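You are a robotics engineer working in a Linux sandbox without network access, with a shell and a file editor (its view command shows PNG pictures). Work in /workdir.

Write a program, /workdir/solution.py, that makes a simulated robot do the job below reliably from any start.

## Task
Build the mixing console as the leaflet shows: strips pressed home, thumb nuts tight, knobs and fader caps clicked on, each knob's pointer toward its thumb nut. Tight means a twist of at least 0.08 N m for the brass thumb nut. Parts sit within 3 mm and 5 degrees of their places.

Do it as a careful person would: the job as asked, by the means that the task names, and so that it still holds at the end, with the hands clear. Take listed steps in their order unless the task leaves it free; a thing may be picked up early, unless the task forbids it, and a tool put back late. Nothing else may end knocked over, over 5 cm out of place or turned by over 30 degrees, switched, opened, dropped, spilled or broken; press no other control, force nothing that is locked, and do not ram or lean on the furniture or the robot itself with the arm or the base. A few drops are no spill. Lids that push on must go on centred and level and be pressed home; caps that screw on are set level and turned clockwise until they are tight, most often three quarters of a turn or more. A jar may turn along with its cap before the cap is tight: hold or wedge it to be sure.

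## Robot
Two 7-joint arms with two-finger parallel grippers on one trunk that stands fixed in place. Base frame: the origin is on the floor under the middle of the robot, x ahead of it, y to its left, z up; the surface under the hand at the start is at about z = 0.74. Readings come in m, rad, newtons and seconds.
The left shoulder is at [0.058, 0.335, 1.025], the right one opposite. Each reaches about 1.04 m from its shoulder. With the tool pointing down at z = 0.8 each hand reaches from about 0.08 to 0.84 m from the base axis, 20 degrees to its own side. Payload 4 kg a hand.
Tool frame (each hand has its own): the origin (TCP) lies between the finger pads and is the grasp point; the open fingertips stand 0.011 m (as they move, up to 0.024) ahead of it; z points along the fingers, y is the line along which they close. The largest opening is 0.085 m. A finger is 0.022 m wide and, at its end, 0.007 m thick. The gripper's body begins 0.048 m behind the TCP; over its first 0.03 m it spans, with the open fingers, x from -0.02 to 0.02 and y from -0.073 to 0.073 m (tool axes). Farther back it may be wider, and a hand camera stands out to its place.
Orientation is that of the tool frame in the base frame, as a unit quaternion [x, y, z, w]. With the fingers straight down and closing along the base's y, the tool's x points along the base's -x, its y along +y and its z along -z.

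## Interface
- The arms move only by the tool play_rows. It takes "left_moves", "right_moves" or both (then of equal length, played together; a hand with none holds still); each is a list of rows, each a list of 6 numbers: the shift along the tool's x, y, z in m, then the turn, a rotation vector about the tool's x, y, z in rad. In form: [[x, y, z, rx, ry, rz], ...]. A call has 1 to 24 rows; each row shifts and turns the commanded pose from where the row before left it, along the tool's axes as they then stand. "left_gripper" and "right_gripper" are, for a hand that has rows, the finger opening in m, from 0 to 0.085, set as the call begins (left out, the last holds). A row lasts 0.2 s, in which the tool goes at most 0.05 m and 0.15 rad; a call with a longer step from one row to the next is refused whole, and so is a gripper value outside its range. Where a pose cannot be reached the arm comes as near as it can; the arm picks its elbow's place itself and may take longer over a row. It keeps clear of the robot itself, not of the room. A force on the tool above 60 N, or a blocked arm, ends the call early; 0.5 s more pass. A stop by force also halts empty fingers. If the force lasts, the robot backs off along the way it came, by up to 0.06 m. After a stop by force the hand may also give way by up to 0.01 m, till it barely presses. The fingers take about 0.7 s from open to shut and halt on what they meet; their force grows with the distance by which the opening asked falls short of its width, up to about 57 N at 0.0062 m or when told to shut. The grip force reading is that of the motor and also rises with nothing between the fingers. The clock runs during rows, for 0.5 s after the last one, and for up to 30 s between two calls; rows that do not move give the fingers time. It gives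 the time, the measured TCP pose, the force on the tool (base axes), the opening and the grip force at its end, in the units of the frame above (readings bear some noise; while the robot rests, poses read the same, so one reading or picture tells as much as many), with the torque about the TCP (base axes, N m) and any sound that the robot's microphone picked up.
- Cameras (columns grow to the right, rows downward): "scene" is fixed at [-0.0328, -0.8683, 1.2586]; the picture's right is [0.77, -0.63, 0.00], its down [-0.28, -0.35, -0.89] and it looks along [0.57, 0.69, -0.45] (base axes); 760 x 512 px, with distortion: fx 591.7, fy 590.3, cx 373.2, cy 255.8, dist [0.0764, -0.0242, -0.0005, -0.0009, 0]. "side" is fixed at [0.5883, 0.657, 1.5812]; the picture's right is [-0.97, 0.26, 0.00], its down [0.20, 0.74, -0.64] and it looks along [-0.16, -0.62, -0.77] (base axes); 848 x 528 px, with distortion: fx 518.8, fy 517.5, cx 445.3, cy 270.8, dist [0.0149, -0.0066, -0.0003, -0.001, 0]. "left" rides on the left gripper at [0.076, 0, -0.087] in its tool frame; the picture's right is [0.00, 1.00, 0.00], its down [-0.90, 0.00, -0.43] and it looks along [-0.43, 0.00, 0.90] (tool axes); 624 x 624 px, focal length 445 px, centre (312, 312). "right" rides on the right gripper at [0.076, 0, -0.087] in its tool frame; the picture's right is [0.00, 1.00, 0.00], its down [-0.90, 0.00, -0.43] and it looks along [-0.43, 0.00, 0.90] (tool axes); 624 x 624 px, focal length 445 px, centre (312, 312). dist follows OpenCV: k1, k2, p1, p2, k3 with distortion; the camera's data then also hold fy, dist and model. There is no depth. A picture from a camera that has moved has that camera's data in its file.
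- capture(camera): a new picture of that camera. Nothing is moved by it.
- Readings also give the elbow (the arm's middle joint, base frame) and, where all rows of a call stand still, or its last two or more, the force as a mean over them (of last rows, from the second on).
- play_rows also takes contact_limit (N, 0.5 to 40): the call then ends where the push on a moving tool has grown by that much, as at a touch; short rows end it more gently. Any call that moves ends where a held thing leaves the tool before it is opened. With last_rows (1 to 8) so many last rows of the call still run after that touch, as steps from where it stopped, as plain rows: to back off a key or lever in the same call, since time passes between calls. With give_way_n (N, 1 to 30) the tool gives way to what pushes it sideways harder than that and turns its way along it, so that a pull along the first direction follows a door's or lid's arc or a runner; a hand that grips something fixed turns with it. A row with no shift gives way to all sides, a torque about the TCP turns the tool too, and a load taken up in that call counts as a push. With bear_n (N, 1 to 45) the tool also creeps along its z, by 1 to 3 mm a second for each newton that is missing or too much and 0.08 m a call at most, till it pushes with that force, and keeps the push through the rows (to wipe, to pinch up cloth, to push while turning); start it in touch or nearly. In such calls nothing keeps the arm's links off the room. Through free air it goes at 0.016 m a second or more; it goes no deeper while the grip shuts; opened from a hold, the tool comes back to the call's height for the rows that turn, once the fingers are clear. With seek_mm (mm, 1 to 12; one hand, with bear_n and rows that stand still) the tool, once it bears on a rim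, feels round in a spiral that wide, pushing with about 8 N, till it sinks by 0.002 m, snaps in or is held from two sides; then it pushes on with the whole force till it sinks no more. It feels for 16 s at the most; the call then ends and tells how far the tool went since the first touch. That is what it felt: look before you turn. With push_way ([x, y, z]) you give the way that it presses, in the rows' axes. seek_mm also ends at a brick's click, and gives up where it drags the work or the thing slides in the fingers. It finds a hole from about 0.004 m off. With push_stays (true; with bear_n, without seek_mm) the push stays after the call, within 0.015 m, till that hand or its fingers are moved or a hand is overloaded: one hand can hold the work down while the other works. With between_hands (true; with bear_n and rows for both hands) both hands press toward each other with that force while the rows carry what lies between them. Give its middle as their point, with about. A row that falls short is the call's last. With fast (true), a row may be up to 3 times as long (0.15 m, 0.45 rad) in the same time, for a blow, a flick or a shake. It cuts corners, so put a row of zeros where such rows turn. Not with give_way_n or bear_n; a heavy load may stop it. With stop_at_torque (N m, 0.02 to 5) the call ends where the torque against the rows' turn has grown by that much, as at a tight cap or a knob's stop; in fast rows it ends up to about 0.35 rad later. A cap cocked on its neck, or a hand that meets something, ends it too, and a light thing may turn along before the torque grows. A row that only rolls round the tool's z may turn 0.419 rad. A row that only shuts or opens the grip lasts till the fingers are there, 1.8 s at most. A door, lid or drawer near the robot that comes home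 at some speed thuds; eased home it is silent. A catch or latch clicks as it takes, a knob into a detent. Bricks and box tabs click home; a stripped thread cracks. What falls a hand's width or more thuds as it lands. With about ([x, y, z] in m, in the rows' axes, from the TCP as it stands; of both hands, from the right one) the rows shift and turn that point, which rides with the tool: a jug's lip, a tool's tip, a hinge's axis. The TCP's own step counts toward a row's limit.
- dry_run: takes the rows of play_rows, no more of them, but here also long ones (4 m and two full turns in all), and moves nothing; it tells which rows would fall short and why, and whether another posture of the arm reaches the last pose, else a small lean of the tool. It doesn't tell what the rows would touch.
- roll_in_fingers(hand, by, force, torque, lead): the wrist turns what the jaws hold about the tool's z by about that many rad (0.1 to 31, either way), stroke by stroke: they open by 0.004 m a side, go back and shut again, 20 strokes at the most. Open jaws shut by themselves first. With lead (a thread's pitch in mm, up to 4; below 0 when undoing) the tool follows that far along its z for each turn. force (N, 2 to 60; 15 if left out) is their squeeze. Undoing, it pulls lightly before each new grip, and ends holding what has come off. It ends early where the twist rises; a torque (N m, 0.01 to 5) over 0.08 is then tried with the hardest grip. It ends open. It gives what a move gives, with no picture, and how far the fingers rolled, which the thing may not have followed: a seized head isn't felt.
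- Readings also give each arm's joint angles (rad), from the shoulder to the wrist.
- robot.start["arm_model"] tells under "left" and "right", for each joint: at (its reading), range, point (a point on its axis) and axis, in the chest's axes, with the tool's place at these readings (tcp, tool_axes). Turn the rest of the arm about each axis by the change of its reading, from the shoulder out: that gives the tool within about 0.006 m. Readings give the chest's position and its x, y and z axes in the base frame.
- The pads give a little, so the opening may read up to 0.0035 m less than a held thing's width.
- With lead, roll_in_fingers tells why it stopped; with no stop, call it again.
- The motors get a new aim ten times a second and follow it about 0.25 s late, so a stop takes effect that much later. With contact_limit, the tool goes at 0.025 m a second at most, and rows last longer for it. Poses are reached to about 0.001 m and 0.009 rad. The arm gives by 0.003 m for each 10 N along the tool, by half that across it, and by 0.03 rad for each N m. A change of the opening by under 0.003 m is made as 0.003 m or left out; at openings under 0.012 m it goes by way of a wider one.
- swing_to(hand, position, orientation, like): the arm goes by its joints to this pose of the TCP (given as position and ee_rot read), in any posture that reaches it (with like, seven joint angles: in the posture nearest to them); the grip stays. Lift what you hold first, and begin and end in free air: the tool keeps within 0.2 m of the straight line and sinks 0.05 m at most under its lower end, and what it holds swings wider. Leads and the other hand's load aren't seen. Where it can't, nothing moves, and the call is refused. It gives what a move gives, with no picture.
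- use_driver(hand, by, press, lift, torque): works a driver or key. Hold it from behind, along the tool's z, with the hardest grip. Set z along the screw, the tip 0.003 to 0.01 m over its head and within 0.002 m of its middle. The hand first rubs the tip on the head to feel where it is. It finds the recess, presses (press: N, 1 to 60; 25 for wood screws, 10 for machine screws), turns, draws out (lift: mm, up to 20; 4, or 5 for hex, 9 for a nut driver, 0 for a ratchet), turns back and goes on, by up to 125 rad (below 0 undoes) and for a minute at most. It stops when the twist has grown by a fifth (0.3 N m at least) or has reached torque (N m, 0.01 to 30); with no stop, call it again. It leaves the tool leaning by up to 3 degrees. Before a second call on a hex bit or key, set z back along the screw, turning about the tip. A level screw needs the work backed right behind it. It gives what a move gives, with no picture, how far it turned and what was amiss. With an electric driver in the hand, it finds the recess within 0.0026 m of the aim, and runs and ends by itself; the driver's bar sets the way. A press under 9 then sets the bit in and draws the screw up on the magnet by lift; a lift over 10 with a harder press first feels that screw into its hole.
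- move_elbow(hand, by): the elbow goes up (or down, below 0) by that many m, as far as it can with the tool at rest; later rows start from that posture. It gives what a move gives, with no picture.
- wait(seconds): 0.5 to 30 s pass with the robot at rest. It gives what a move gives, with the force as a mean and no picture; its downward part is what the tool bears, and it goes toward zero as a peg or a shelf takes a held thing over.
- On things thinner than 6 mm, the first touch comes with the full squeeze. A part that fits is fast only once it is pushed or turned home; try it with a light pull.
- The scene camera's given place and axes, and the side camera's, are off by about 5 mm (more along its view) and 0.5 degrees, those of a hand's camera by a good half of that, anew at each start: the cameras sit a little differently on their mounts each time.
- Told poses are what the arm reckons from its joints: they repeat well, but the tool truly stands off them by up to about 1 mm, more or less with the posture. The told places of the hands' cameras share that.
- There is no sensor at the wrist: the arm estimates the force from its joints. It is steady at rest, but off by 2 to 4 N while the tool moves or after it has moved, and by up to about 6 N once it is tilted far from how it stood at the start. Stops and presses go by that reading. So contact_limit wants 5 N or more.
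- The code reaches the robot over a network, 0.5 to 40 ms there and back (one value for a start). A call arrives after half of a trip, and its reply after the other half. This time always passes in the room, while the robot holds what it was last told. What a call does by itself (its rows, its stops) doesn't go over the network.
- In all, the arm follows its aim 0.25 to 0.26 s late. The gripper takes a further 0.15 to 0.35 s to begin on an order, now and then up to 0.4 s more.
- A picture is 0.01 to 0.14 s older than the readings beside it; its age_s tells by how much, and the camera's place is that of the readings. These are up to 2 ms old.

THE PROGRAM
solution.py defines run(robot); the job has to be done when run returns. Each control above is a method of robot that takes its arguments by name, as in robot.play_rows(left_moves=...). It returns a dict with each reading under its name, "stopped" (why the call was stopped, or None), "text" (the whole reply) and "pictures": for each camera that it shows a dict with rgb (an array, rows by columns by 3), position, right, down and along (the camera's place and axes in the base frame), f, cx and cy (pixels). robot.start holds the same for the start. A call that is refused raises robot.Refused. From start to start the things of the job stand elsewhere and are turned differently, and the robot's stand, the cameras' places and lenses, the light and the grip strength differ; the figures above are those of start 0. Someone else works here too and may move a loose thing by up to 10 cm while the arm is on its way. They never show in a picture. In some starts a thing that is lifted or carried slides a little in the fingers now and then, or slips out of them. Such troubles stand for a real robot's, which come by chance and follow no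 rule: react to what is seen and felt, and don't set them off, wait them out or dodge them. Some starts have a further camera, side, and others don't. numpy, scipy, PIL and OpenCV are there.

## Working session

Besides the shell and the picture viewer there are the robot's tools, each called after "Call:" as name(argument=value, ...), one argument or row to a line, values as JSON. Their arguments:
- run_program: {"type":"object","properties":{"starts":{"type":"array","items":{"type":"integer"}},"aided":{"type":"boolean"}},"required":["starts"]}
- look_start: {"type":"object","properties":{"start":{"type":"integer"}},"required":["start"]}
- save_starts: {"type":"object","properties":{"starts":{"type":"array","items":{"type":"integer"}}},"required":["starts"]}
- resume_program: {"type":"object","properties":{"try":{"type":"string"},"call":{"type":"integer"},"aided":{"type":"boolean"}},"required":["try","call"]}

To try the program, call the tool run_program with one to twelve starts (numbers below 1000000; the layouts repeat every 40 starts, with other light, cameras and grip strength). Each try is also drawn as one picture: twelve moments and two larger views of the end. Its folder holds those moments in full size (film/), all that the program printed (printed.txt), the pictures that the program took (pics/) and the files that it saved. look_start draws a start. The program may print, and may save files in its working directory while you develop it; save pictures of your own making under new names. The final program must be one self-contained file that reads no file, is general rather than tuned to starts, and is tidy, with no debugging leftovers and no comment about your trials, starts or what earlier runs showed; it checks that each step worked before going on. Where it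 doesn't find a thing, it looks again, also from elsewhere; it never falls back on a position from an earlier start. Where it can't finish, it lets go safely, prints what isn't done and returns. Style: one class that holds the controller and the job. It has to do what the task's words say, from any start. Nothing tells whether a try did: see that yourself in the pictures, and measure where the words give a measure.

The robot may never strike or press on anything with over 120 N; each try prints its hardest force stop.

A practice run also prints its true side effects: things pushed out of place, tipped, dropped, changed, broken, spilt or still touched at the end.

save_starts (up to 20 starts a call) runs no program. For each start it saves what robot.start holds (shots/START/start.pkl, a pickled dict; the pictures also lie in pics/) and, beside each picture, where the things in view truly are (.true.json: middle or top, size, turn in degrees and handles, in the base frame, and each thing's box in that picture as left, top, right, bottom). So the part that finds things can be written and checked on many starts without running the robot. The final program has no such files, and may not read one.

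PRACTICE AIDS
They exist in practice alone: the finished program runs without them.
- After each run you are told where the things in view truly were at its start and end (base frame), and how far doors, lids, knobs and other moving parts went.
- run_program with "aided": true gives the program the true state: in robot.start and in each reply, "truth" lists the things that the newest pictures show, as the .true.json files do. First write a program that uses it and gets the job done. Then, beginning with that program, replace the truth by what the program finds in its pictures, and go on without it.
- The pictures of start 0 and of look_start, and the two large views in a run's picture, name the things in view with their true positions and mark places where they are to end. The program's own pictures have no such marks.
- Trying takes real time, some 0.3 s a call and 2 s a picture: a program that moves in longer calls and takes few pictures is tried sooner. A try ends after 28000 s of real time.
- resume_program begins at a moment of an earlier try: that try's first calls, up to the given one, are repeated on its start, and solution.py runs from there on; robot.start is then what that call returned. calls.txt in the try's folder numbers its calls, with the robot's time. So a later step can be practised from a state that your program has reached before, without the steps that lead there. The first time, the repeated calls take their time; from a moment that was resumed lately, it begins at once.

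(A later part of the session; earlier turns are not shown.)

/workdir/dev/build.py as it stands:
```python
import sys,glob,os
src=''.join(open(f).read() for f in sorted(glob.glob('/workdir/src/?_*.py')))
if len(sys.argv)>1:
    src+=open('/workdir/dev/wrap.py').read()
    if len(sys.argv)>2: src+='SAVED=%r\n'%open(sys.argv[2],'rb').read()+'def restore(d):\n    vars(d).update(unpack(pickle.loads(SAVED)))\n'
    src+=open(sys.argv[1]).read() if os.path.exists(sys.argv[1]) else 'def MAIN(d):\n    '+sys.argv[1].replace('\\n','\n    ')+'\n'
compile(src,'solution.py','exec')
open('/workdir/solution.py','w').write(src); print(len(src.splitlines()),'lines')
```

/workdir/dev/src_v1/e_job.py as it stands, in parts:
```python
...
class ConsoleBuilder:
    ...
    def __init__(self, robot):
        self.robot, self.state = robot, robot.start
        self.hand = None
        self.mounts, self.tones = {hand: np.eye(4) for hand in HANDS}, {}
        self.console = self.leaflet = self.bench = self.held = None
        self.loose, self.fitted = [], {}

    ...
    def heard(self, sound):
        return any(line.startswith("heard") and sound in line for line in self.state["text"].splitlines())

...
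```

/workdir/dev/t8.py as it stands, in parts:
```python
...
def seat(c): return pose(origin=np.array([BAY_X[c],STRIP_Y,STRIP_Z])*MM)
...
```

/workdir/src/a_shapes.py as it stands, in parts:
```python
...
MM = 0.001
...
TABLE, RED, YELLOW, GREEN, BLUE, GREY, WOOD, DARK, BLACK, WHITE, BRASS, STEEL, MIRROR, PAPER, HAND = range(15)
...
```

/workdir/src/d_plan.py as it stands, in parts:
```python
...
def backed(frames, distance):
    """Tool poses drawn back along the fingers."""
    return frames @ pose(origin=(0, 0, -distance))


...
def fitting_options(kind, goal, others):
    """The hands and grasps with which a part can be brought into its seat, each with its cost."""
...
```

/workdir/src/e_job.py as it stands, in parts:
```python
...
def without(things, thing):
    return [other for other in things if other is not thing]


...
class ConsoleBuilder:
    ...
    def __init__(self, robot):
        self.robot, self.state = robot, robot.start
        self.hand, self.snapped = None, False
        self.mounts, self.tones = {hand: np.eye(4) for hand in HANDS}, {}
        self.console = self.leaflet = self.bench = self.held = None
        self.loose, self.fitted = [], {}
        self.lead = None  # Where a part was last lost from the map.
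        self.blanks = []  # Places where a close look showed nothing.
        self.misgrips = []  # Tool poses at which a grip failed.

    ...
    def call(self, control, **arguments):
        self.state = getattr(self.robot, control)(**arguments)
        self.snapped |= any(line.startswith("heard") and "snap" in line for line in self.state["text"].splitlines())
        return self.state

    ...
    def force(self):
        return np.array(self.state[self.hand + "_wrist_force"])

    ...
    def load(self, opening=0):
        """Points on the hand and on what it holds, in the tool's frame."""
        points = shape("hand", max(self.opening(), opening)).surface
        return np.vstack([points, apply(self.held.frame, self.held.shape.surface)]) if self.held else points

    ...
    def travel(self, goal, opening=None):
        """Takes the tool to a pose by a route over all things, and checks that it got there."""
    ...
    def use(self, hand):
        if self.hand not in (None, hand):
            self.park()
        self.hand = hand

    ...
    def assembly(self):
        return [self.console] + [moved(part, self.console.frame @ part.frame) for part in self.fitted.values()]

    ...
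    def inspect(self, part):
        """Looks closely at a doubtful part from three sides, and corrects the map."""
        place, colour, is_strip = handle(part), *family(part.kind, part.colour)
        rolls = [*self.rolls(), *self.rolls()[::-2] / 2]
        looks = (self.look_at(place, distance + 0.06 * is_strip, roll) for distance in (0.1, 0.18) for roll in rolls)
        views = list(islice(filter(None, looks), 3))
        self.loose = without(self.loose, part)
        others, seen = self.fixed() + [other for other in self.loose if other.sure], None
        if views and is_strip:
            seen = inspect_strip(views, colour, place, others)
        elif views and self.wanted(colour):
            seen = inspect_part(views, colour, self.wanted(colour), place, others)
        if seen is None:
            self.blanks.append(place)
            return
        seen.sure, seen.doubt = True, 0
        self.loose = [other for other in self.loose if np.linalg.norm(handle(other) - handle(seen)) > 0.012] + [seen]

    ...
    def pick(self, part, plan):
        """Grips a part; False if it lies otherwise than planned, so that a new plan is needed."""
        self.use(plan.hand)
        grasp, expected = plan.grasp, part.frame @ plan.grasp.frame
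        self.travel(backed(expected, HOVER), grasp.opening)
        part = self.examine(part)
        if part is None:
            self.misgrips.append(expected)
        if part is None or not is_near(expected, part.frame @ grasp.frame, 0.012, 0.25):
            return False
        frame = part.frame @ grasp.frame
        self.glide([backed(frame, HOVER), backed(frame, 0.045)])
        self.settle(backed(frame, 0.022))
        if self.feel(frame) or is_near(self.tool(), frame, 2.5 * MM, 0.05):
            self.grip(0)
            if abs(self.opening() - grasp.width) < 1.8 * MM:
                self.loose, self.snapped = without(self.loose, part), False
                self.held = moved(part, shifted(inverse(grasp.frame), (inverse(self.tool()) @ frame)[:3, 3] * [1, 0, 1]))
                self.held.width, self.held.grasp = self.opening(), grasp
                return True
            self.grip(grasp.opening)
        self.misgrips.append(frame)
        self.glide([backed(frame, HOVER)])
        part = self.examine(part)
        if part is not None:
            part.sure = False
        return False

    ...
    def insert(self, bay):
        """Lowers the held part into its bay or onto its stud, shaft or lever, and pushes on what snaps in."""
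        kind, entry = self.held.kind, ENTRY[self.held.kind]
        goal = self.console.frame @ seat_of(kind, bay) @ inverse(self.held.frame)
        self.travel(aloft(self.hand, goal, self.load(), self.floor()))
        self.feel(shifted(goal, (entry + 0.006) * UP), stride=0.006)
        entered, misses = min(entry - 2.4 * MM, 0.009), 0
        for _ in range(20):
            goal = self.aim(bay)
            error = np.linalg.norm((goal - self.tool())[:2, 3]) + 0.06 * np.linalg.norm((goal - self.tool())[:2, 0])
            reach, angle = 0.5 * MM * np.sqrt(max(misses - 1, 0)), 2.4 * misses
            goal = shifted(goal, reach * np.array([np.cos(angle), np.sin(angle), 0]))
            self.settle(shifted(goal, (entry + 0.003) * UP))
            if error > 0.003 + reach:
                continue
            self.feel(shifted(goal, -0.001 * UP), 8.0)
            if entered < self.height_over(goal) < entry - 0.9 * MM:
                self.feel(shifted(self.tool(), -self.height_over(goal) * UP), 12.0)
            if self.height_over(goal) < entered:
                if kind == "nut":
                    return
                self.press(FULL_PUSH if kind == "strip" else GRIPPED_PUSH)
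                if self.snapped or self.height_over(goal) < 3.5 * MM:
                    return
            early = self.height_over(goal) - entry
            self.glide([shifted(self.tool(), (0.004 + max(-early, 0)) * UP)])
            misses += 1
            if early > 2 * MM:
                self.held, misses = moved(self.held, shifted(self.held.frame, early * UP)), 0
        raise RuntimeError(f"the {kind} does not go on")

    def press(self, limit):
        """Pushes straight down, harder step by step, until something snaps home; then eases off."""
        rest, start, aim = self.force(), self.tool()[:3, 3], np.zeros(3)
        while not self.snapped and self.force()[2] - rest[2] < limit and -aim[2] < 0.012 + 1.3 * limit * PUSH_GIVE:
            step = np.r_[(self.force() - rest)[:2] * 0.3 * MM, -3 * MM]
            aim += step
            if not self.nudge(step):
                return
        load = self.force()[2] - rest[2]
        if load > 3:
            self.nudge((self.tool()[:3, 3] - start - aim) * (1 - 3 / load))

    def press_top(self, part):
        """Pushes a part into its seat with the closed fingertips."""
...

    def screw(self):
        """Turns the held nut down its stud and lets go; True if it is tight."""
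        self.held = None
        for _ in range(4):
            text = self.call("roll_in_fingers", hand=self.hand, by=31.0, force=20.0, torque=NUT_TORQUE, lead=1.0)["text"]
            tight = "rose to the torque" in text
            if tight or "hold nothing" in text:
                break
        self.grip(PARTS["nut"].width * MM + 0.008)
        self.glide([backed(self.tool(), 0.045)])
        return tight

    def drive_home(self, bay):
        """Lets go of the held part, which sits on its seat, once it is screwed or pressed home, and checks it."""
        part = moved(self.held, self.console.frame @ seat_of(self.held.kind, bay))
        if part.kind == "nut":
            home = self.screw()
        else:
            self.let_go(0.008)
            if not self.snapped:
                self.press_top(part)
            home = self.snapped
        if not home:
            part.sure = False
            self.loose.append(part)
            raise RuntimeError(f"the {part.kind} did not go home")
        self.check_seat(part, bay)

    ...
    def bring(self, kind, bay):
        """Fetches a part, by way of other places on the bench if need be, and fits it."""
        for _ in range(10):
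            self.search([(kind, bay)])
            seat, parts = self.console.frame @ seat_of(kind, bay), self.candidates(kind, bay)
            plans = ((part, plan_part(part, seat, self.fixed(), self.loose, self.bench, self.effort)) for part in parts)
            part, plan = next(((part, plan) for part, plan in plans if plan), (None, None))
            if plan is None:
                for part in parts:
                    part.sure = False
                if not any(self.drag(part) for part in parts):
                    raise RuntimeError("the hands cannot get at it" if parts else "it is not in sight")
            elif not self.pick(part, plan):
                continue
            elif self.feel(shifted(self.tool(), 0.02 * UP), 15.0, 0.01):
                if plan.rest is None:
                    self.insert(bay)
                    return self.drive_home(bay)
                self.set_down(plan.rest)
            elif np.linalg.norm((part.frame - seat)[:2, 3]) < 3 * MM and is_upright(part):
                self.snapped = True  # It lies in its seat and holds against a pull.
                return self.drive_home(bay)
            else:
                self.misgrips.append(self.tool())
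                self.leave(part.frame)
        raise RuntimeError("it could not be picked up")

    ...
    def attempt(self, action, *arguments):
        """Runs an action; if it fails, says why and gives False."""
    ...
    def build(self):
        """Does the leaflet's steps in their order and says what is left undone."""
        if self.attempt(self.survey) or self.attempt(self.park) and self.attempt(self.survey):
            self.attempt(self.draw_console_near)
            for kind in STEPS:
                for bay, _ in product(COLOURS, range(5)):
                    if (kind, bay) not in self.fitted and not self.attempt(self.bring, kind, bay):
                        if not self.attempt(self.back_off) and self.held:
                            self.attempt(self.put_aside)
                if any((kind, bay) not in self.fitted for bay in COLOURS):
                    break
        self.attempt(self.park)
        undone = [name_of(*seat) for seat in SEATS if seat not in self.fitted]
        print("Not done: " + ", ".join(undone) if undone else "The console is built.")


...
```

```bash
cd /workdir; head -70 runs/021_start14/log.txt | cut -c1-200
```

```text
== bring small knob yellow call 569 real 1207
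 INSPECT small knob 2 [623.2 -1.0 801.3|-144.9 t89.7] False 0.00
   c570 t1559 r n4  [618.0 6.5 901.4|-28.4 t0.2] w84.8 [-0.7  0.3  0.5] q0.4,1.0,-0.3 r-1.98/-2.10 ['stops so far: 1']
   c571 PIC v093 look_at
   c572 t1564 r n18  [617.6 6.8 901.3|-148.4 t0.4] w84.8 [-0.8 -0.6  0.8] q0.6,0.9,0.1 r-0.03/-0.01 ['stops so far: 1']
   c573 PIC v094 look_at
   c574 t1568 r n18  [618.0 6.3 901.3|91.0 t0.3] w84.8 [-0.1 -1.5 -0.2] q0.7,1.0,0.5 r1.91/2.10 ['stops so far: 1']
   c575 PIC v095 look_at
 inspected [('small knob', 2, '[622.9 -1.5 802.4|-150.1 t84.5]')]
 DRAG small knob [622.9 -1.5 802.4|-150.1 t84.5]
   c576 t1600 r n4  [618.1 6.9 903.9|105.0 t0.3] w0.0 [-0.4  0.5 -0.1] q0.7,1.0,0.4 r1.69/1.86 ['stops so far: 1']
   c577 t1601 r n2  [618.5 6.7 847.3|105.0 t0.2] w0.0 [ 0.  -0.2  1.1] q0.7,1.0,0.4 r1.66/1.86 ['stops so far: 1']
   c578 t1602 r n1  [618.1 6.2 846.4|105.0 t0.1] w0.0 [-0.5 -1.7  0.8] q0.7,1.0,0.4 r1.67/1.86 ['stops so far: 1']
   c579 t1603 r n1  [618.2 6.2 846.6|105.0 t0.1] w0.0 [-0.7 -1.7  0.7] q0.7,1.0,0.4 r1.67/1.86 ['stops so far: 1']
   c580 t1604 r n4 L [618.8 6.4 832.5|105.0 t0.3] w0.0 [-1.  -0.6  3.6] q0.7,1.0,0.4 r1.66/1.86 ['stops so far: 1']
   c581 t1606 r n10 L [635.9 -25.2 831.1|105.0 t0.3] w0.0 [-2.6 -0.9  1.9] q0.6,1.0,0.4 r1.61/1.80 ['heard: pop', 'stops so far: 1']
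   c582 t1607 r n2  [636.4 -26.0 900.9|105.0 t0.3] w0.0 [-0.2  0.2 -0.4] q0.6,1.0,0.4 r1.63/1.80 ['heard: snap', 'stops so far: 1']
 dragged True [640.0 -33.1 802.4|-150.1 t84.5]
 INSPECT small knob 2 [640.0 -33.1 802.4|-150.1 t84.5] False 0.00
   c583 t1610 r n5  [636.3 -24.4 900.9|88.2 t0.0] w85.2 [ 0.  -1.3 -0.3] q0.7,1.0,0.5 r1.91/2.09 ['stops so far: 1']
   c584 PIC v096 look_at
   c585 t1614 r n18  [634.4 -25.2 900.9|-151.9 t0.2] w85.2 [ 0.1 -2.8  0.3] q0.5,0.9,0.1 r-0.02/0.00 ['stops so far: 1']
   c586 PIC v097 look_at
   c587 t1618 r n18  [636.4 -25.6 900.8|-31.6 t0.3] w85.2 [-1.  -0.4  0.4] q0.4,1.0,-0.3 r-1.98/-2.10 ['stops so far: 1']
   c588 PIC v098 look_at
 inspected [('small knob', 2, '[624.8 -2.6 812.0|90.0 t3.4]')]
 pick small knob [624.8 -2.6 812.0|90.0 t3.4] right tool [624.2 -2.6 822.3|180.0 t3.4] rest [500.0 -175.0 757.8|80.0 t0.0]
   c589 t1638 r n22  [619.5 -2.9 892.7|180.0 t3.7] w27.6 [-1.8 -0.3  1.2] q0.6,0.9,0.2 r0.47/0.56 ['stops so far: 1']
   c590 PIC v099 examine
      fit small knob [-0.5 -0.3  0.   0.   0.  -1. ] 65 0.66
  examine [624.6 -2.4 812.0|89.9 t3.4]
   c591 t1640 r n2  [621.7 -1.6 868.0|-180.0 t3.3] w27.6 [-0.6 -1.   0. ] q0.6,0.9,0.2 r0.46/0.55 ['stops so far: 1']
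   c592 t1641 r n1  [622.7 -2.5 843.9|-179.9 t3.6] w27.6 [-0.8 -1.5  1.2] q0.6,1.0,0.2 r0.46/0.56 ['stops so far: 1']
   c593 t1641 r n1  [622.4 -3.0 844.0|-180.0 t3.3] w27.6 [-0.9  0.3  0. ] q0.6,1.0,0.2 r0.46/0.56 ['stops so far: 1']
   c594 t1642 r n1  [622.3 -1.5 844.3|-179.9 t3.5] w27.6 [-0.9  0.8  0.6] q0.6,1.0,0.2 r0.46/0.57 ['stops so far: 1']
   c595 t1644 r n6 L [624.7 -2.4 822.1|179.7 t3.2] w27.6 [-1.1 -0.6  0.8] q0.6,1.0,0.2 r0.46/0.56 ['stops so far: 1']
   c596 t1645 r n1  [624.4 -2.7 820.9|179.7 t3.2] w16.0 [-1.1 -0.3  0.8] q0.6,1.0,0.2 r0.46/0.56 ['stops so far: 1']
   c597 t1646 r n3 L [624.4 -2.8 842.3|179.7 t3.3] w16.0 [0.1 0.1 0.2] q0.6,1.0,0.2 r0.46/0.56 ['stops so far: 1']
   c598 t1649 r n11  [500.4 -175.4 791.3|169.9 t0.3] w16.0 [-1.5 -1.6 -0.1] q0.5,0.7,0.2 r0.33/0.52 ['stops so far: 1']
   c599 t1650 r n1  [500.4 -174.2 777.0|169.9 t0.5] w16.0 [-1.6  0.4  0.1] q0.5,0.7,0.2 r0.33/0.52 ['stops so far: 1']
   c600 t1652 r n8 L [500.5 -174.8 768.0|169.9 t0.3] w16.0 [-1.2 -0.7  0.4] q0.5,0.7,0.2 r0.33/0.52 ['stops so far: 1', 'stopped in row 8 (right hand): the force on the tool changed by as much as was 
   c601 t1653 r n1  [500.5 -174.8 768.0|169.9 t0.3] w27.6 [-1.1 -0.6 -0.1] q0.5,0.7,0.2 r0.33/0.52 ['stops so far: 1']
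   c602 t1654 r n1  [499.7 -175.1 813.5|170.0 t0.4] w27.6 [-0.9 -0.4  0.6] q0.5,0.7,0.2 r0.34/0.52 ['stops so far: 1']
 pick small knob [500.0 -175.0 757.8|80.0 t0.0] right tool [514.1 -186.9 766.5|140.0 t45.0] rest [648.4 -216.1 748.0|100.0 t90.0]
   c603 t1657 r n10  [552.9 -218.3 815.3|140.4 t44.8] w27.6 [-1.4 -2.1  1.8] q0.0,1.2,0.1 r0.51/0.57 ['stops so far: 1']
   c604 PIC v100 examine
      fit small knob [-0.1  0.   0.  -0.   0.  -0. ] 89 0.75
  examine [498.9 -174.0 757.8|80.0 t0.0]
   c605 t1658 r n2  [537.5 -206.8 799.2|139.9 t45.0] w27.6 [-1.3 -1.5  1.7] q0.0,1.2,0.1 r0.49/0.55 ['stops so far: 1']
   c606 t1659 r n1  [524.3 -195.2 781.8|139.8 t45.2] w27.6 [-0.2 -1.9  0.9] q0.0,1.2,0.1 r0.47/0.53 ['stops so far: 1']
   c607 t1660 r n1  [524.5 -195.8 781.2|139.9 t45.2] w27.6 [-0.5 -1.7  0.9] q0.0,1.2,0.1 r0.47/0.53 ['stops so far: 1']
   c608 t1660 r n1  [525.0 -195.2 781.2|139.8 t44.7] w27.6 [-0.8 -1.7  1.8] q0.0,1.2,0.1 r0.47/0.53 ['stops so far: 1']
   c609 t1662 r n6 L [512.9 -185.3 766.8|140.4 t45.0] w27.6 [-1.3 -2.   1.3] q0.1,1.2,0.1 r0.45/0.51 ['stops so far: 1']
   c610 t1663 r n1  [512.4 -186.3 766.7|140.4 t45.0] w15.6 [-1.2 -2.2  1.7] q0.1,1.2,0.1 r0.45/0.51 ['stops so far: 1']
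   c611 t1665 r n3 L [512.5 -186.2 787.3|140.4 t45.0] w15.6 [0.2 0.1 1.1] q0.1,1.1,0.1 r0.46/0.53 ['stops so far: 1']
   c612 t1668 r n15  [647.2 -207.4 791.8|99.8 t44.9] w15.6 [-1.  -1.5 -1.3] q0.9,1.3,0.9 r1.80/2.24 ['stops so far: 1']
   c613 t1669 r n1  [646.7 -206.9 775.8|99.9 t44.8] w15.6 [-1.1 -2.  -1.7] q0.9,1.3,0.9 r1.82/2.26 ['stops so far: 1']
   c614 t1671 r n7 L [646.8 -207.3 765.0|100.4 t45.2] w15.6 [-1.7 -1.6  2.6] q0.9,1.3,0.9 r1.83/2.28 ['stops so far: 1']
   c615 t1672 r n1  [647.5 -206.8 764.6|100.3 t45.2] w27.6 [ 0.  -1.8  2.1] q0.9,1.3,0.9 r1.83/2.28 ['stops so far: 1']
   c616 t1674 r n1  [641.1 -177.0 794.3|100.3 t45.3] w27.6 [-1.2 -0.3 -2. ] q0.9,1.3,0.9 r1.84/2.25 ['stops so far: 1']
 pick small knob [648.4 -216.1 748.0|100.0 t90.0] right tool [653.0 -242.1 766.5|100.0 t45.0] rest [650.0 -225.0 740.0|160.0 t0.0]
   c617 t1678 r n15  [661.3 -289.8 815.5|100.2 t45.0] w27.6 [-0.4 -1.9  2.8] q-0.2,1.2,0.2 r0.85/0.92 ['stops so far: 1']
   c618 PIC v101 examine
      fit small knob [-0.1 -0.8 -0.  -0.  -0.   0.6] 94 0.78
  examine [650.1 -216.4 748.0|100.0 t90.0]
   c619 t1680 r n2  [660.3 -274.2 799.2|99.8 t45.2] w27.6 [-0.8 -1.8  2.5] q-0.2,1.2,0.2 r0.84/0.91 ['stops so far: 1']
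   c620 t1680 r n1  [657.4 -257.5 781.6|99.8 t45.2] w27.6 [-0.9 -2.2  3.7] q-0.1,1.2,0.2 r0.82/0.89 ['stops so far: 1']
   c621 t1681 r n1  [657.2 -257.3 781.4|100.3 t44.8] w27.6 [-0.3 -1.   3.1] q-0.1,1.2,0.2 r0.83/0.90 ['stops so far: 1']
   c622 t1682 r n1  [657.1 -257.3 781.4|100.2 t44.8] w27.6 [-0.7 -0.9  3.3] q-0.1,1.2,0.2 r0.81/0.88 ['stops so far: 1']
   c623 t1683 r n6 L [655.1 -242.8 766.2|99.8 t45.2] w27.6 [-1.1 -2.   2.8] q-0.1,1.2,0.2 r0.81/0.88 ['stops so far: 1']
```

View /workdir/runs/021_start14/film.png

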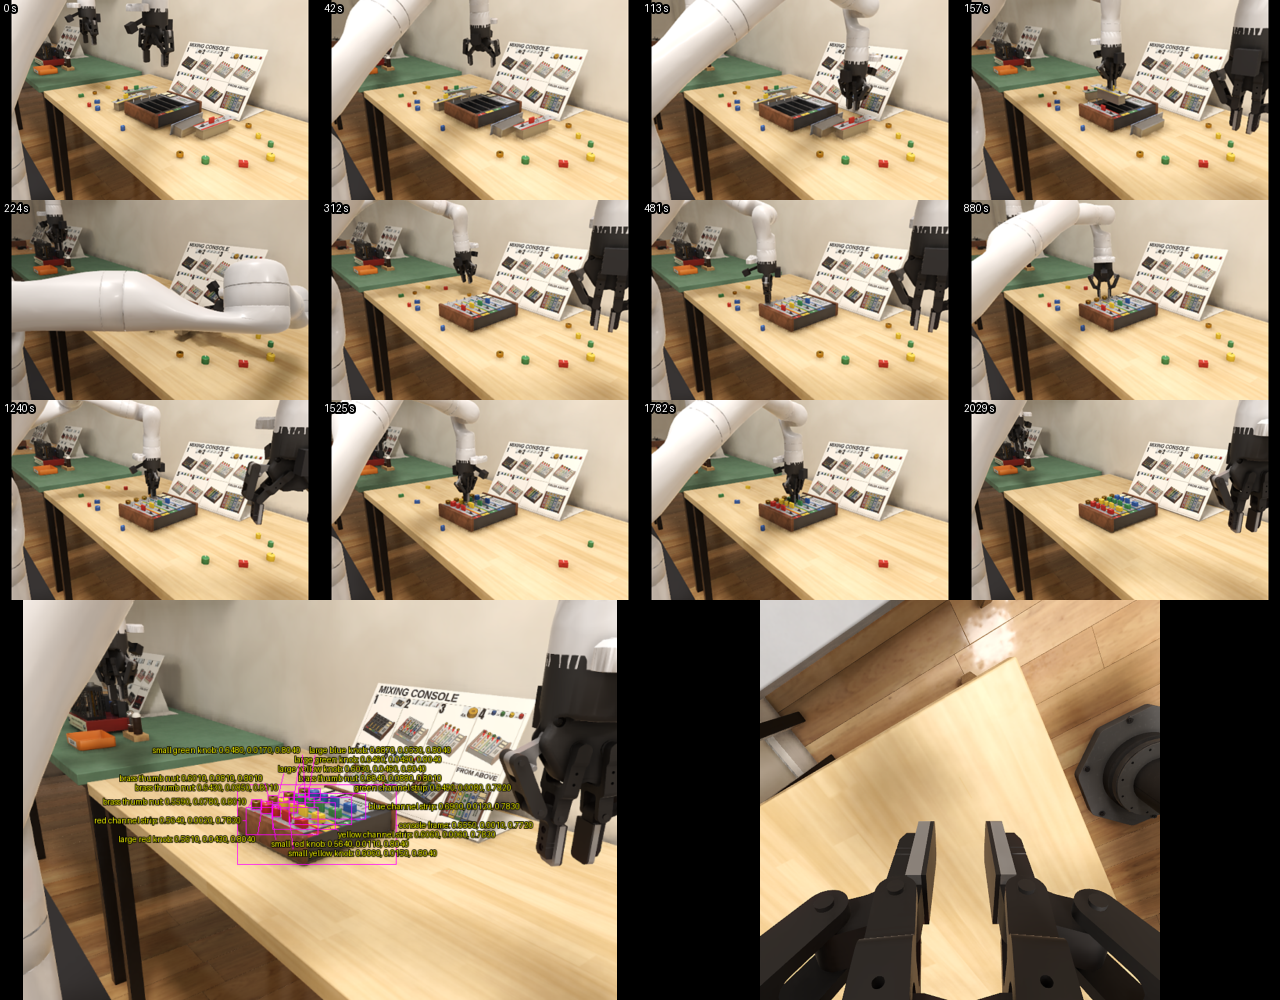

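```bash
cd /workdir; cat runs/0{17,18,19,20,21}_start*/log.txt | grep -o "heard: [^']*" | sort | uniq -c; grep -H "heard: .*pop" runs/0*/log.txt | cut -c1-220 | head; cat dev/crop.py; python3 dev/crop.py /tmp/c.png runs/021_start14 93,94,95,96,97,98 130
```

```text
      1 heard: pop
    223 heard: snap
runs/014_start7/log.txt:   c899 t1694 l n4 L [423.0 19.4 830.5|-177.6 t0.1] w14.0 [-0.5 -1.8 -2.3] q3 -0.6 r-1.18 ['heard: pop', 'stopped in row 4 (left hand): the force on the tool changed by as much as was asked; the c
runs/021_start14/log.txt:   c581 t1606 r n10 L [635.9 -25.2 831.1|105.0 t0.3] w0.0 [-2.6 -0.9  1.9] q0.6,1.0,0.4 r1.61/1.80 ['heard: pop', 'stops so far: 1']
exec(open('/workdir/dev/vt.py').read())
# crop.py out run n,n,.. [half] : crops round the fingers with the held part's overlay
out,run,ns=sys.argv[1:4]; half=int(sys.argv[4]) if len(sys.argv)>4 else 70
ims=[]
for n in map(int,ns.split(',')):
    v,S=replay(run,n)
    p=v.hand.frame@S.held.frame[:,3] if S.held else v.hand.frame@np.array([0,0,0.07,1])
    c=np.clip(project(v,p[:3]).astype(int),half,624-half)
    im=cv2.resize(v.rgb.astype(np.uint8)[c[1]-half:c[1]+half,c[0]-half:c[0]+half,::-1],(420,420),interpolation=cv2.INTER_CUBIC)
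    cv2.putText(im,str(n),(5,20),0,0.7,(255,0,255),2); ims.append(im)
while len(ims)%3: ims.append(ims[0]*0)
cv2.imwrite(out,np.vstack([np.hstack(ims[i:i+3]) for i in range(0,len(ims),3)]))Traceback (most recent call last):
  File "/workdir/dev/crop.py", line 6, in <module>
    v,S=replay(run,n)
        ~~~~~~^^^^^^^
  File "<string>", line 36, in replay
  File "<string>", line 4, in load
FileNotFoundError: [Errno 2] No such file or directory: '/workdir/runs/runs/021_start14/v093.pkl'
```

View /tmp/c.png

```text
The path /tmp/c.png does not exist. Please provide a valid path.
```

```bash
cd /workdir; python3 dev/crop.py /tmp/c.png 021_start14 93,94,95,96,97,98 130; grep -B12 -A6 "heard: pop" runs/014_start7/log.txt | cut -c1-200
```

```text
   c891 t1683 l n1  [415.7 390.9 768.4|-69.9 t0.3] w14.0 [ 0.5 -1.6  1.2] q3 -0.1 r-1.87 
   c892 t1684 l n1  [415.6 390.9 788.3|-69.9 t0.3] w14.0 [-1.2 -4.4 -0.1] q3 -0.1 r-1.89 
   c893 t1688 l n17  [423.3 19.6 862.5|-177.3 t0.2] w14.0 [-0.9 -2.5 -0.6] q3 -0.6 r-1.16 
   c894 t1689 l n4 L [421.7 19.1 838.7|-177.3 t0.2] w14.0 [-1.8 -5.2 -1.8] q3 -0.6 r-1.19 
   c895 PIC v195 aim
      fit console [-0.2 -0.2 -0.3 -0.  -0.  -0.3] 989 0.68
      fit cap [-1.5  0.1 -0.  -0.   0.   0.5] 62 0.94
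      fit strip [-0.   0.   0.  -0.   0.   0.7] 250 0.95
  aim ('[423.2 19.7 823.6|-177.4 t0.0]', 'held', '[-1.6 0.1 28.4|-90.0 t0.0]')
   c896 t1691 l n1  [423.5 19.8 834.8|-177.6 t0.5] w14.0 [-0.4 -3.4  0.2] q3 -0.6 r-1.19 
   c897 t1691 l n1  [423.3 20.0 836.1|-177.6 t0.1] w14.0 [-0.6 -2.5  0.1] q3 -0.6 r-1.18 
   c898 t1692 l n1  [423.2 19.8 834.7|-177.1 t0.1] w14.0 [-0.8 -1.1  1.2] q3 -0.6 r-1.19 
   c899 t1694 l n4 L [423.0 19.4 830.5|-177.6 t0.1] w14.0 [-0.5 -1.8 -2.3] q3 -0.6 r-1.18 ['heard: pop', 'stopped in row 4 (left hand): the force on the tool changed by as much as was asked; the comma
   c900 PIC v196 aim
      fit console [ 0.3 -0.2  0.5 -0.  -0.   1.7] 882 0.66
      fit cap [ 1.2  0.2 -0.   0.   0.  -0.8] 55 1.00
      fit strip [-0.1  0.   0.  -0.   0.   0.4] 226 0.92
  aim ('[422.3 19.6 822.3|-177.4 t0.0]', 'held', '[-0.4 0.3 26.6|-90.0 t0.0]')
   c901 t1695 l n1  [422.9 19.9 833.8|-177.6 t0.1] w14.0 [-1.7 -1.7 -0.4] q3 -0.6 r-1.18 
```

View /tmp/c.png

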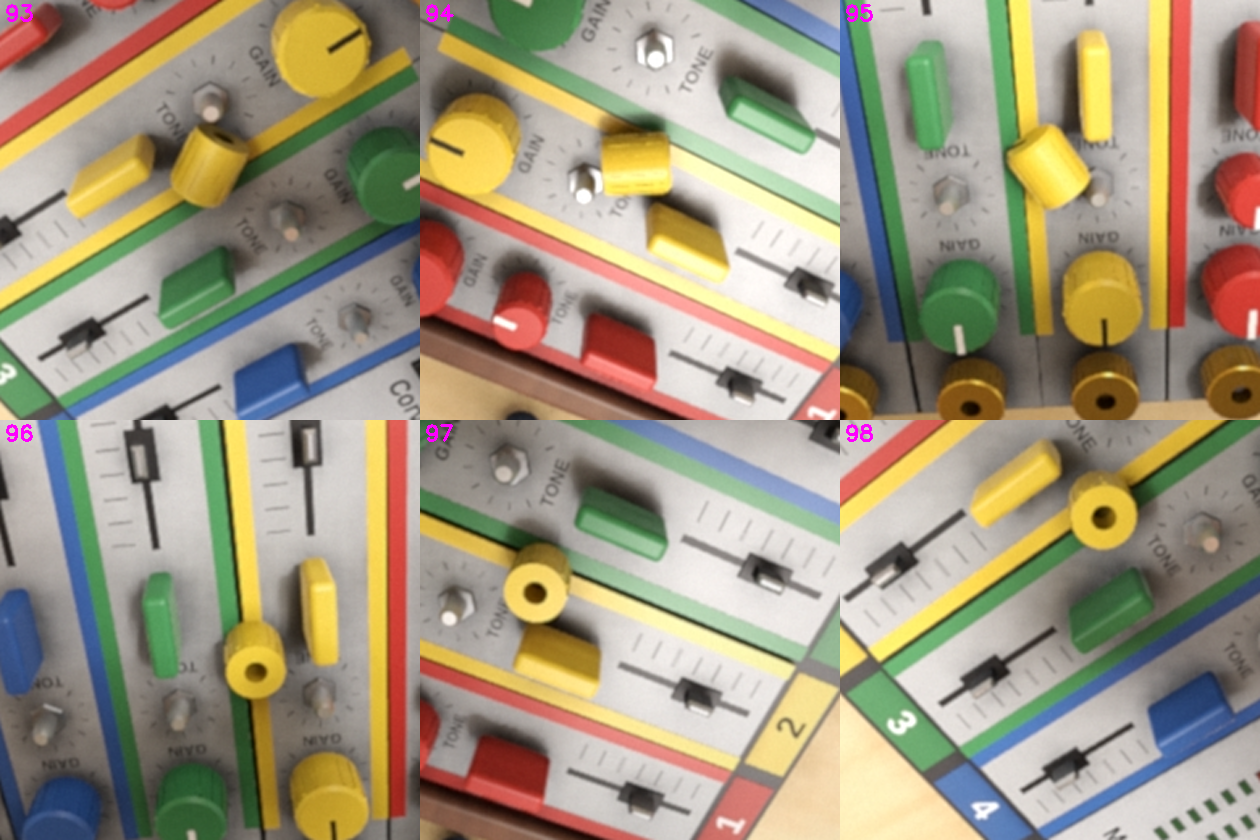

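```bash
cd /workdir; grep -A40 "heard: pop" runs/014_start7/log.txt | cut -c1-230; grep -c "heard: snap" runs/014_start7/log.txt; grep -B40 "heard: pop" runs/014_start7/log.txt | grep "==" ; grep -h "heard" runs/0{09,10,11,12,13,14,15,16}_start*/log.txt | grep -o "heard: [^']*" | sort | uniq -c
```

```text
   c899 t1694 l n4 L [423.0 19.4 830.5|-177.6 t0.1] w14.0 [-0.5 -1.8 -2.3] q3 -0.6 r-1.18 ['heard: pop', 'stopped in row 4 (left hand): the force on the tool changed by as much as was asked; the commanded pose now li']
   c900 PIC v196 aim
      fit console [ 0.3 -0.2  0.5 -0.  -0.   1.7] 882 0.66
      fit cap [ 1.2  0.2 -0.   0.   0.  -0.8] 55 1.00
      fit strip [-0.1  0.   0.  -0.   0.   0.4] 226 0.92
  aim ('[422.3 19.6 822.3|-177.4 t0.0]', 'held', '[-0.4 0.3 26.6|-90.0 t0.0]')
   c901 t1695 l n1  [422.9 19.9 833.8|-177.6 t0.1] w14.0 [-1.7 -1.7 -0.4] q3 -0.6 r-1.18 
   c902 t1696 l n1  [423.0 20.0 833.4|-177.1 t0.1] w14.0 [-0.5 -1.7  0.5] q3 -0.6 r-1.19 
   c903 t1697 l n1  [422.1 19.0 834.8|-177.6 t0.1] w14.0 [ 0.5  0.  -0.9] q3 -0.6 r-1.18 
   c904 t1697 l n1  [421.9 19.8 833.4|-177.1 t0.4] w14.0 [ 2.  -1.8  0.8] q3 -0.6 r-1.18 
   c905 t1698 l n4 L [421.4 19.1 833.4|-177.4 t0.2] w14.0 [-1.  -2.5  1.9] q3 -0.6 r-1.18 ['stopped in row 3 (left hand): the force on the tool changed by as much as was asked; the commanded pose now li']
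   c906 PIC v197 aim
      fit console [-0.   0.3  0.2 -0.  -0.  -0.1] 915 0.67
      fit cap [-1.6 -0.2 -0.   0.   0.  -1.8] 47 0.87
      fit strip [-0.1 -0.1  0.  -0.   0.   2.2] 224 0.89
  aim ('[423.8 19.5 824.9|-177.4 t0.0]', 'held', '[-2.0 0.1 29.0|-90.1 t0.0]')
   c907 t1700 l n1  [421.9 19.5 835.3|-177.4 t0.1] w14.0 [-2.4 -2.   0.3] q3 -0.6 r-1.18 
   c908 t1701 l n1  [423.9 19.3 836.8|-177.4 t0.1] w14.0 [-1.2 -1.9 -0.7] q3 -0.6 r-1.18 
   c909 t1702 l n1  [424.0 19.4 837.0|-177.4 t0.2] w14.0 [-1.2 -1.9 -0.8] q3 -0.6 r-1.18 
   c910 t1702 l n1  [423.8 18.1 836.5|-177.4 t0.4] w14.0 [-0.6 -3.5  0.3] q3 -0.6 r-1.18 
   c911 t1704 l n4 L [423.8 18.7 832.5|-177.2 t0.4] w14.0 [-1.4 -1.8  1.6] q3 -0.6 r-1.18 ['stopped in row 4 (left hand): the force on the tool changed by as much as was asked; the commanded pose now li']
   c912 PIC v198 aim
      fit console [ 0.  -0.3  0.2 -0.  -0.  -0.3] 898 0.66
      fit cap [ 0.2  0.1 -0.   0.   0.  -0.1] 52 1.00
      fit strip [-0.  -0.   0.   0.   0.   2.4] 214 0.86
  aim ('[423.7 19.4 824.0|-177.4 t0.0]', 'held', '[-1.8 0.3 27.9|-90.1 t0.0]')
   c913 t1705 l n1  [423.6 18.8 835.6|-177.3 t0.3] w14.0 [ 0.2 -2.4  0. ] q3 -0.6 r-1.18 
   c914 t1706 l n1  [424.1 19.9 835.5|-177.3 t0.4] w14.0 [-0.8 -1.9  0.4] q3 -0.6 r-1.17 
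   c915 t1707 l n1  [424.6 20.8 835.2|-177.8 t0.4] w14.0 [-0.9 -2.1  1.5] q3 -0.6 r-1.17 
   c916 t1708 l n1  [424.0 19.4 835.7|-177.3 t0.3] w14.0 [-1.1 -1.6 -0.5] q3 -0.6 r-1.18 
   c917 t1709 l n4 L [424.1 18.9 832.0|-177.3 t0.3] w14.0 [-0.7 -2.4 -0.3] q3 -0.6 r-1.17 ['stopped in row 4 (left hand): the force on the tool changed by as much as was asked; the commanded pose now li']
   c918 PIC v199 aim
      fit console [-0.  -0.1 -0.1 -0.  -0.   1.2] 869 0.65
      fit cap [ 0.7 -0.  -0.   0.   0.  -0.9] 53 1.00
      fit strip [ 0.1 -0.   0.   0.   0.   1.8] 212 0.87
  aim ('[423.2 19.3 823.2|-177.4 t0.0]', 'held', '[-1.1 0.3 27.2|-90.2 t0.0]')
   c919 t1711 l n1  [424.6 19.9 835.1|-177.3 t0.3] w14.0 [ 0.2 -2.  -0.9] q3 -0.6 r-1.16 
   c920 t1712 l n1  [421.9 18.7 835.0|-177.3 t0.3] w14.0 [-0.3 -2.5 -0.2] q3 -0.6 r-1.17 
   c921 t1712 l n1  [422.1 18.8 835.1|-177.8 t0.3] w14.0 [ 0.4 -2.4 -0.6] q3 -0.6 r-1.17 
   c922 t1713 l n1  [422.4 19.0 834.9|-177.3 t0.3] w14.0 [ 0.  -1.6 -1.1] q3 -0.6 r-1.18 
   c923 t1715 l n4 L [422.7 19.6 826.0|-177.3 t0.3] w14.0 [ 1.4 -3.1  1.2] q3 -0.6 r-1.18 ['stopped in row 4 (left hand): the force on the tool changed by as much as was asked; the commanded pose now li']
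15
== bring cap blue call 868 real 1877
      1 heard: pop
     44 heard: snap
      1 heard: snap, snap
     32 heard: thud
      4 heard: thud, thud
      1 heard: thud, thud, thudgrep: runs/009_start*/log.txt: No such file or directory
grep: runs/010_start*/log.txt: No such file or directory
grep: runs/011_start*/log.txt: No such file or directory
grep: runs/012_start*/log.txt: No such file or directory
```

```bash
cd /workdir; tail -22 runs/014_start7/log.txt | cut -c1-200; grep -H "snap, snap" runs/01*/log.txt | cut -c1-200; python3 - <<'E'
import pickle
s=pickle.load(open('/workdir/shots/0/start.pkl','rb')); print(s.keys())
E
grep -n "capture" dev/*.py | head -5
```

```text
   c914 t1706 l n1  [424.1 19.9 835.5|-177.3 t0.4] w14.0 [-0.8 -1.9  0.4] q3 -0.6 r-1.17 
   c915 t1707 l n1  [424.6 20.8 835.2|-177.8 t0.4] w14.0 [-0.9 -2.1  1.5] q3 -0.6 r-1.17 
   c916 t1708 l n1  [424.0 19.4 835.7|-177.3 t0.3] w14.0 [-1.1 -1.6 -0.5] q3 -0.6 r-1.18 
   c917 t1709 l n4 L [424.1 18.9 832.0|-177.3 t0.3] w14.0 [-0.7 -2.4 -0.3] q3 -0.6 r-1.17 ['stopped in row 4 (left hand): the force on the tool changed by as much as was asked; the commanded pose now 
   c918 PIC v199 aim
      fit console [-0.  -0.1 -0.1 -0.  -0.   1.2] 869 0.65
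      fit cap [ 0.7 -0.  -0.   0.   0.  -0.9] 53 1.00
      fit strip [ 0.1 -0.   0.   0.   0.   1.8] 212 0.87
  aim ('[423.2 19.3 823.2|-177.4 t0.0]', 'held', '[-1.1 0.3 27.2|-90.2 t0.0]')
   c919 t1711 l n1  [424.6 19.9 835.1|-177.3 t0.3] w14.0 [ 0.2 -2.  -0.9] q3 -0.6 r-1.16 
   c920 t1712 l n1  [421.9 18.7 835.0|-177.3 t0.3] w14.0 [-0.3 -2.5 -0.2] q3 -0.6 r-1.17 
   c921 t1712 l n1  [422.1 18.8 835.1|-177.8 t0.3] w14.0 [ 0.4 -2.4 -0.6] q3 -0.6 r-1.17 
   c922 t1713 l n1  [422.4 19.0 834.9|-177.3 t0.3] w14.0 [ 0.  -1.6 -1.1] q3 -0.6 r-1.18 
   c923 t1715 l n4 L [422.7 19.6 826.0|-177.3 t0.3] w14.0 [ 1.4 -3.1  1.2] q3 -0.6 r-1.18 ['stopped in row 4 (left hand): the force on the tool changed by as much as was asked; the commanded pose now 
   c924 t1715 l n1  [422.9 19.1 825.8|-177.3 t0.2] w14.0 [ 1.2 -2.3  5.6] q3 -0.6 r-1.18 
   c925 t1716 l n1  [422.8 19.1 825.5|-177.4 t0.3] w14.0 [-1.  -1.2 11.4] q3 -0.6 r-1.18 
   c926 t1717 l n1  [422.7 19.4 823.0|-177.4 t0.4] w14.0 [ 0.1  0.7 15.8] q3 -0.6 r-1.18 ['heard: snap, snap']
   c927 t1718 l n1  [422.7 19.3 823.1|-177.4 t0.3] w14.0 [0.9 0.  6.6] q3 -0.6 r-1.18 
   c928 t1719 l n1  [422.6 19.3 823.0|-177.4 t0.3] w22.0 [ 0.1 -2.4  1.8] q3 -0.6 r-1.18 
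   c929 t1720 l n1  [422.1 20.1 866.5|-177.2 t0.4] w22.0 [-2.5 -2.  -2.9] q3 -0.6 r-1.13 
   c930 PIC v200 fit
   c931 t1724 l n16  [321.2 579.7 1001.4|-72.0 t0.2] w22.0 [-2.2 -2.   0.3] q3 -0.0 r-1.13 
runs/014_start7/log.txt:   c926 t1717 l n1  [422.7 19.4 823.0|-177.4 t0.4] w14.0 [ 0.1  0.7 15.8] q3 -0.6 r-1.18 ['heard: snap, snap']
dict_keys(['stopped', 'text', 'time_s', 'left_position', 'left_ee_rot', 'left_wrist_force', 'left_moment', 'left_width', 'left_grasp_force', 'left_joint angles', 'left_elbow', 'right_position', 'right_ee_rot', 'right_wrist_force', 'right_moment', 'right_width', 'right_grasp_force', 'right_joint angles', 'right_elbow', 'chest position', 'chest axes', 'pictures', 'arm_model'])
dev/base.py:78:        o=s.r.capture(camera=h)
dev/sol_017.py:1398:        return self.robot.capture(camera=self.hand)["pictures"][self.hand], make_thing("hand", self.opening(), self.tool())
dev/sol_017.py:1894:        o = self.robot.capture(camera=self.hand); p = o["pictures"][self.hand]; self.calls += 1; self.pics += 1
dev/wrap.py:34:        o = self.robot.capture(camera=self.hand); p = o["pictures"][self.hand]; self.calls += 1; self.pics += 1
dev/x1.py:56:    truth = d.robot.capture(camera="scene").get("truth")
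```

```bash
cd /workdir; python3 - <<'E'
p='src/e_job.py'; s=open(p).read()
def rep(a,b,cnt=1):
    global s
    assert s.count(a)==cnt,(s.count(a),a)
    s=s.replace(a,b)
rep('''        self.hand, self.snapped = None, False
''','''        self.hand = None
        self.snaps = 0  # How many more snaps than pops were heard since a part was brought to its seat.
        self.popped = False  # Whether a fit was heard to come loose.
''')
rep('''        self.snapped |= any(line.startswith("heard") and "snap" in line for line in self.state["text"].splitlines())
''','''        heard = "".join(line for line in self.state["text"].splitlines() if line.startswith("heard"))
        self.snaps += heard.count("snap") - heard.count("pop")
        self.popped |= "pop" in heard
''')
rep('''self.loose, self.snapped = without(self.loose, part), False''','''self.loose = without(self.loose, part)''')
rep('''        entered, misses = min(entry - 2.4 * MM, 0.009), 0
''','''        entered, misses, self.snaps = min(entry - 2.4 * MM, 0.009), 0, 0
''')
rep('''if self.snapped or self.height_over''','''if self.snaps > 0 or self.height_over''')
rep('''while not self.snapped and self.force()''','''while self.snaps < 1 and self.force()''')
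rep('''            if not self.snapped:
                self.press_top(part)
            home = self.snapped
''','''            if self.snaps < 1:
                self.press_top(part)
            home = self.snaps > 0
''')
rep('''self.snapped = True  #''','''self.snaps = 1  #''')
rep('''    def screw(self):''','''    def press_strips(self):
        """Presses the fitted strips once more, as a push from the side may have popped one out."""
        for strip in self.assembly()[1:]:
            if strip.kind == "strip":
                _, hand, grasp = fitting_options("strip", strip.frame, [])[0]
                self.use(hand)
                self.travel(backed(strip.frame @ grasp.frame, 0.045), 0)
                self.snaps = 0
                self.press_top(strip)
        self.popped = False

    def screw(self):''')
rep('''                            self.attempt(self.put_aside)
''','''                            self.attempt(self.put_aside)
                    if self.popped and not self.held:
                        self.attempt(self.press_strips)
''')
open(p,'w').write(s)
E
cat > dev/x4.py <<'E'
def MAIN(d):
    cap = d.robot.capture(camera="left"); print(list(cap.keys())); print(cap["text"][:900])
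    b0 = d.check_seat
    def cs(part, bay):
        b0(part, bay)
        if (part.kind, bay) == ("cap", BLUE): d.popped = True
    d.check_seat = cs
    d.build()
E
python3 dev/build.py dev/x4.py
```

```text
2026 lines
```

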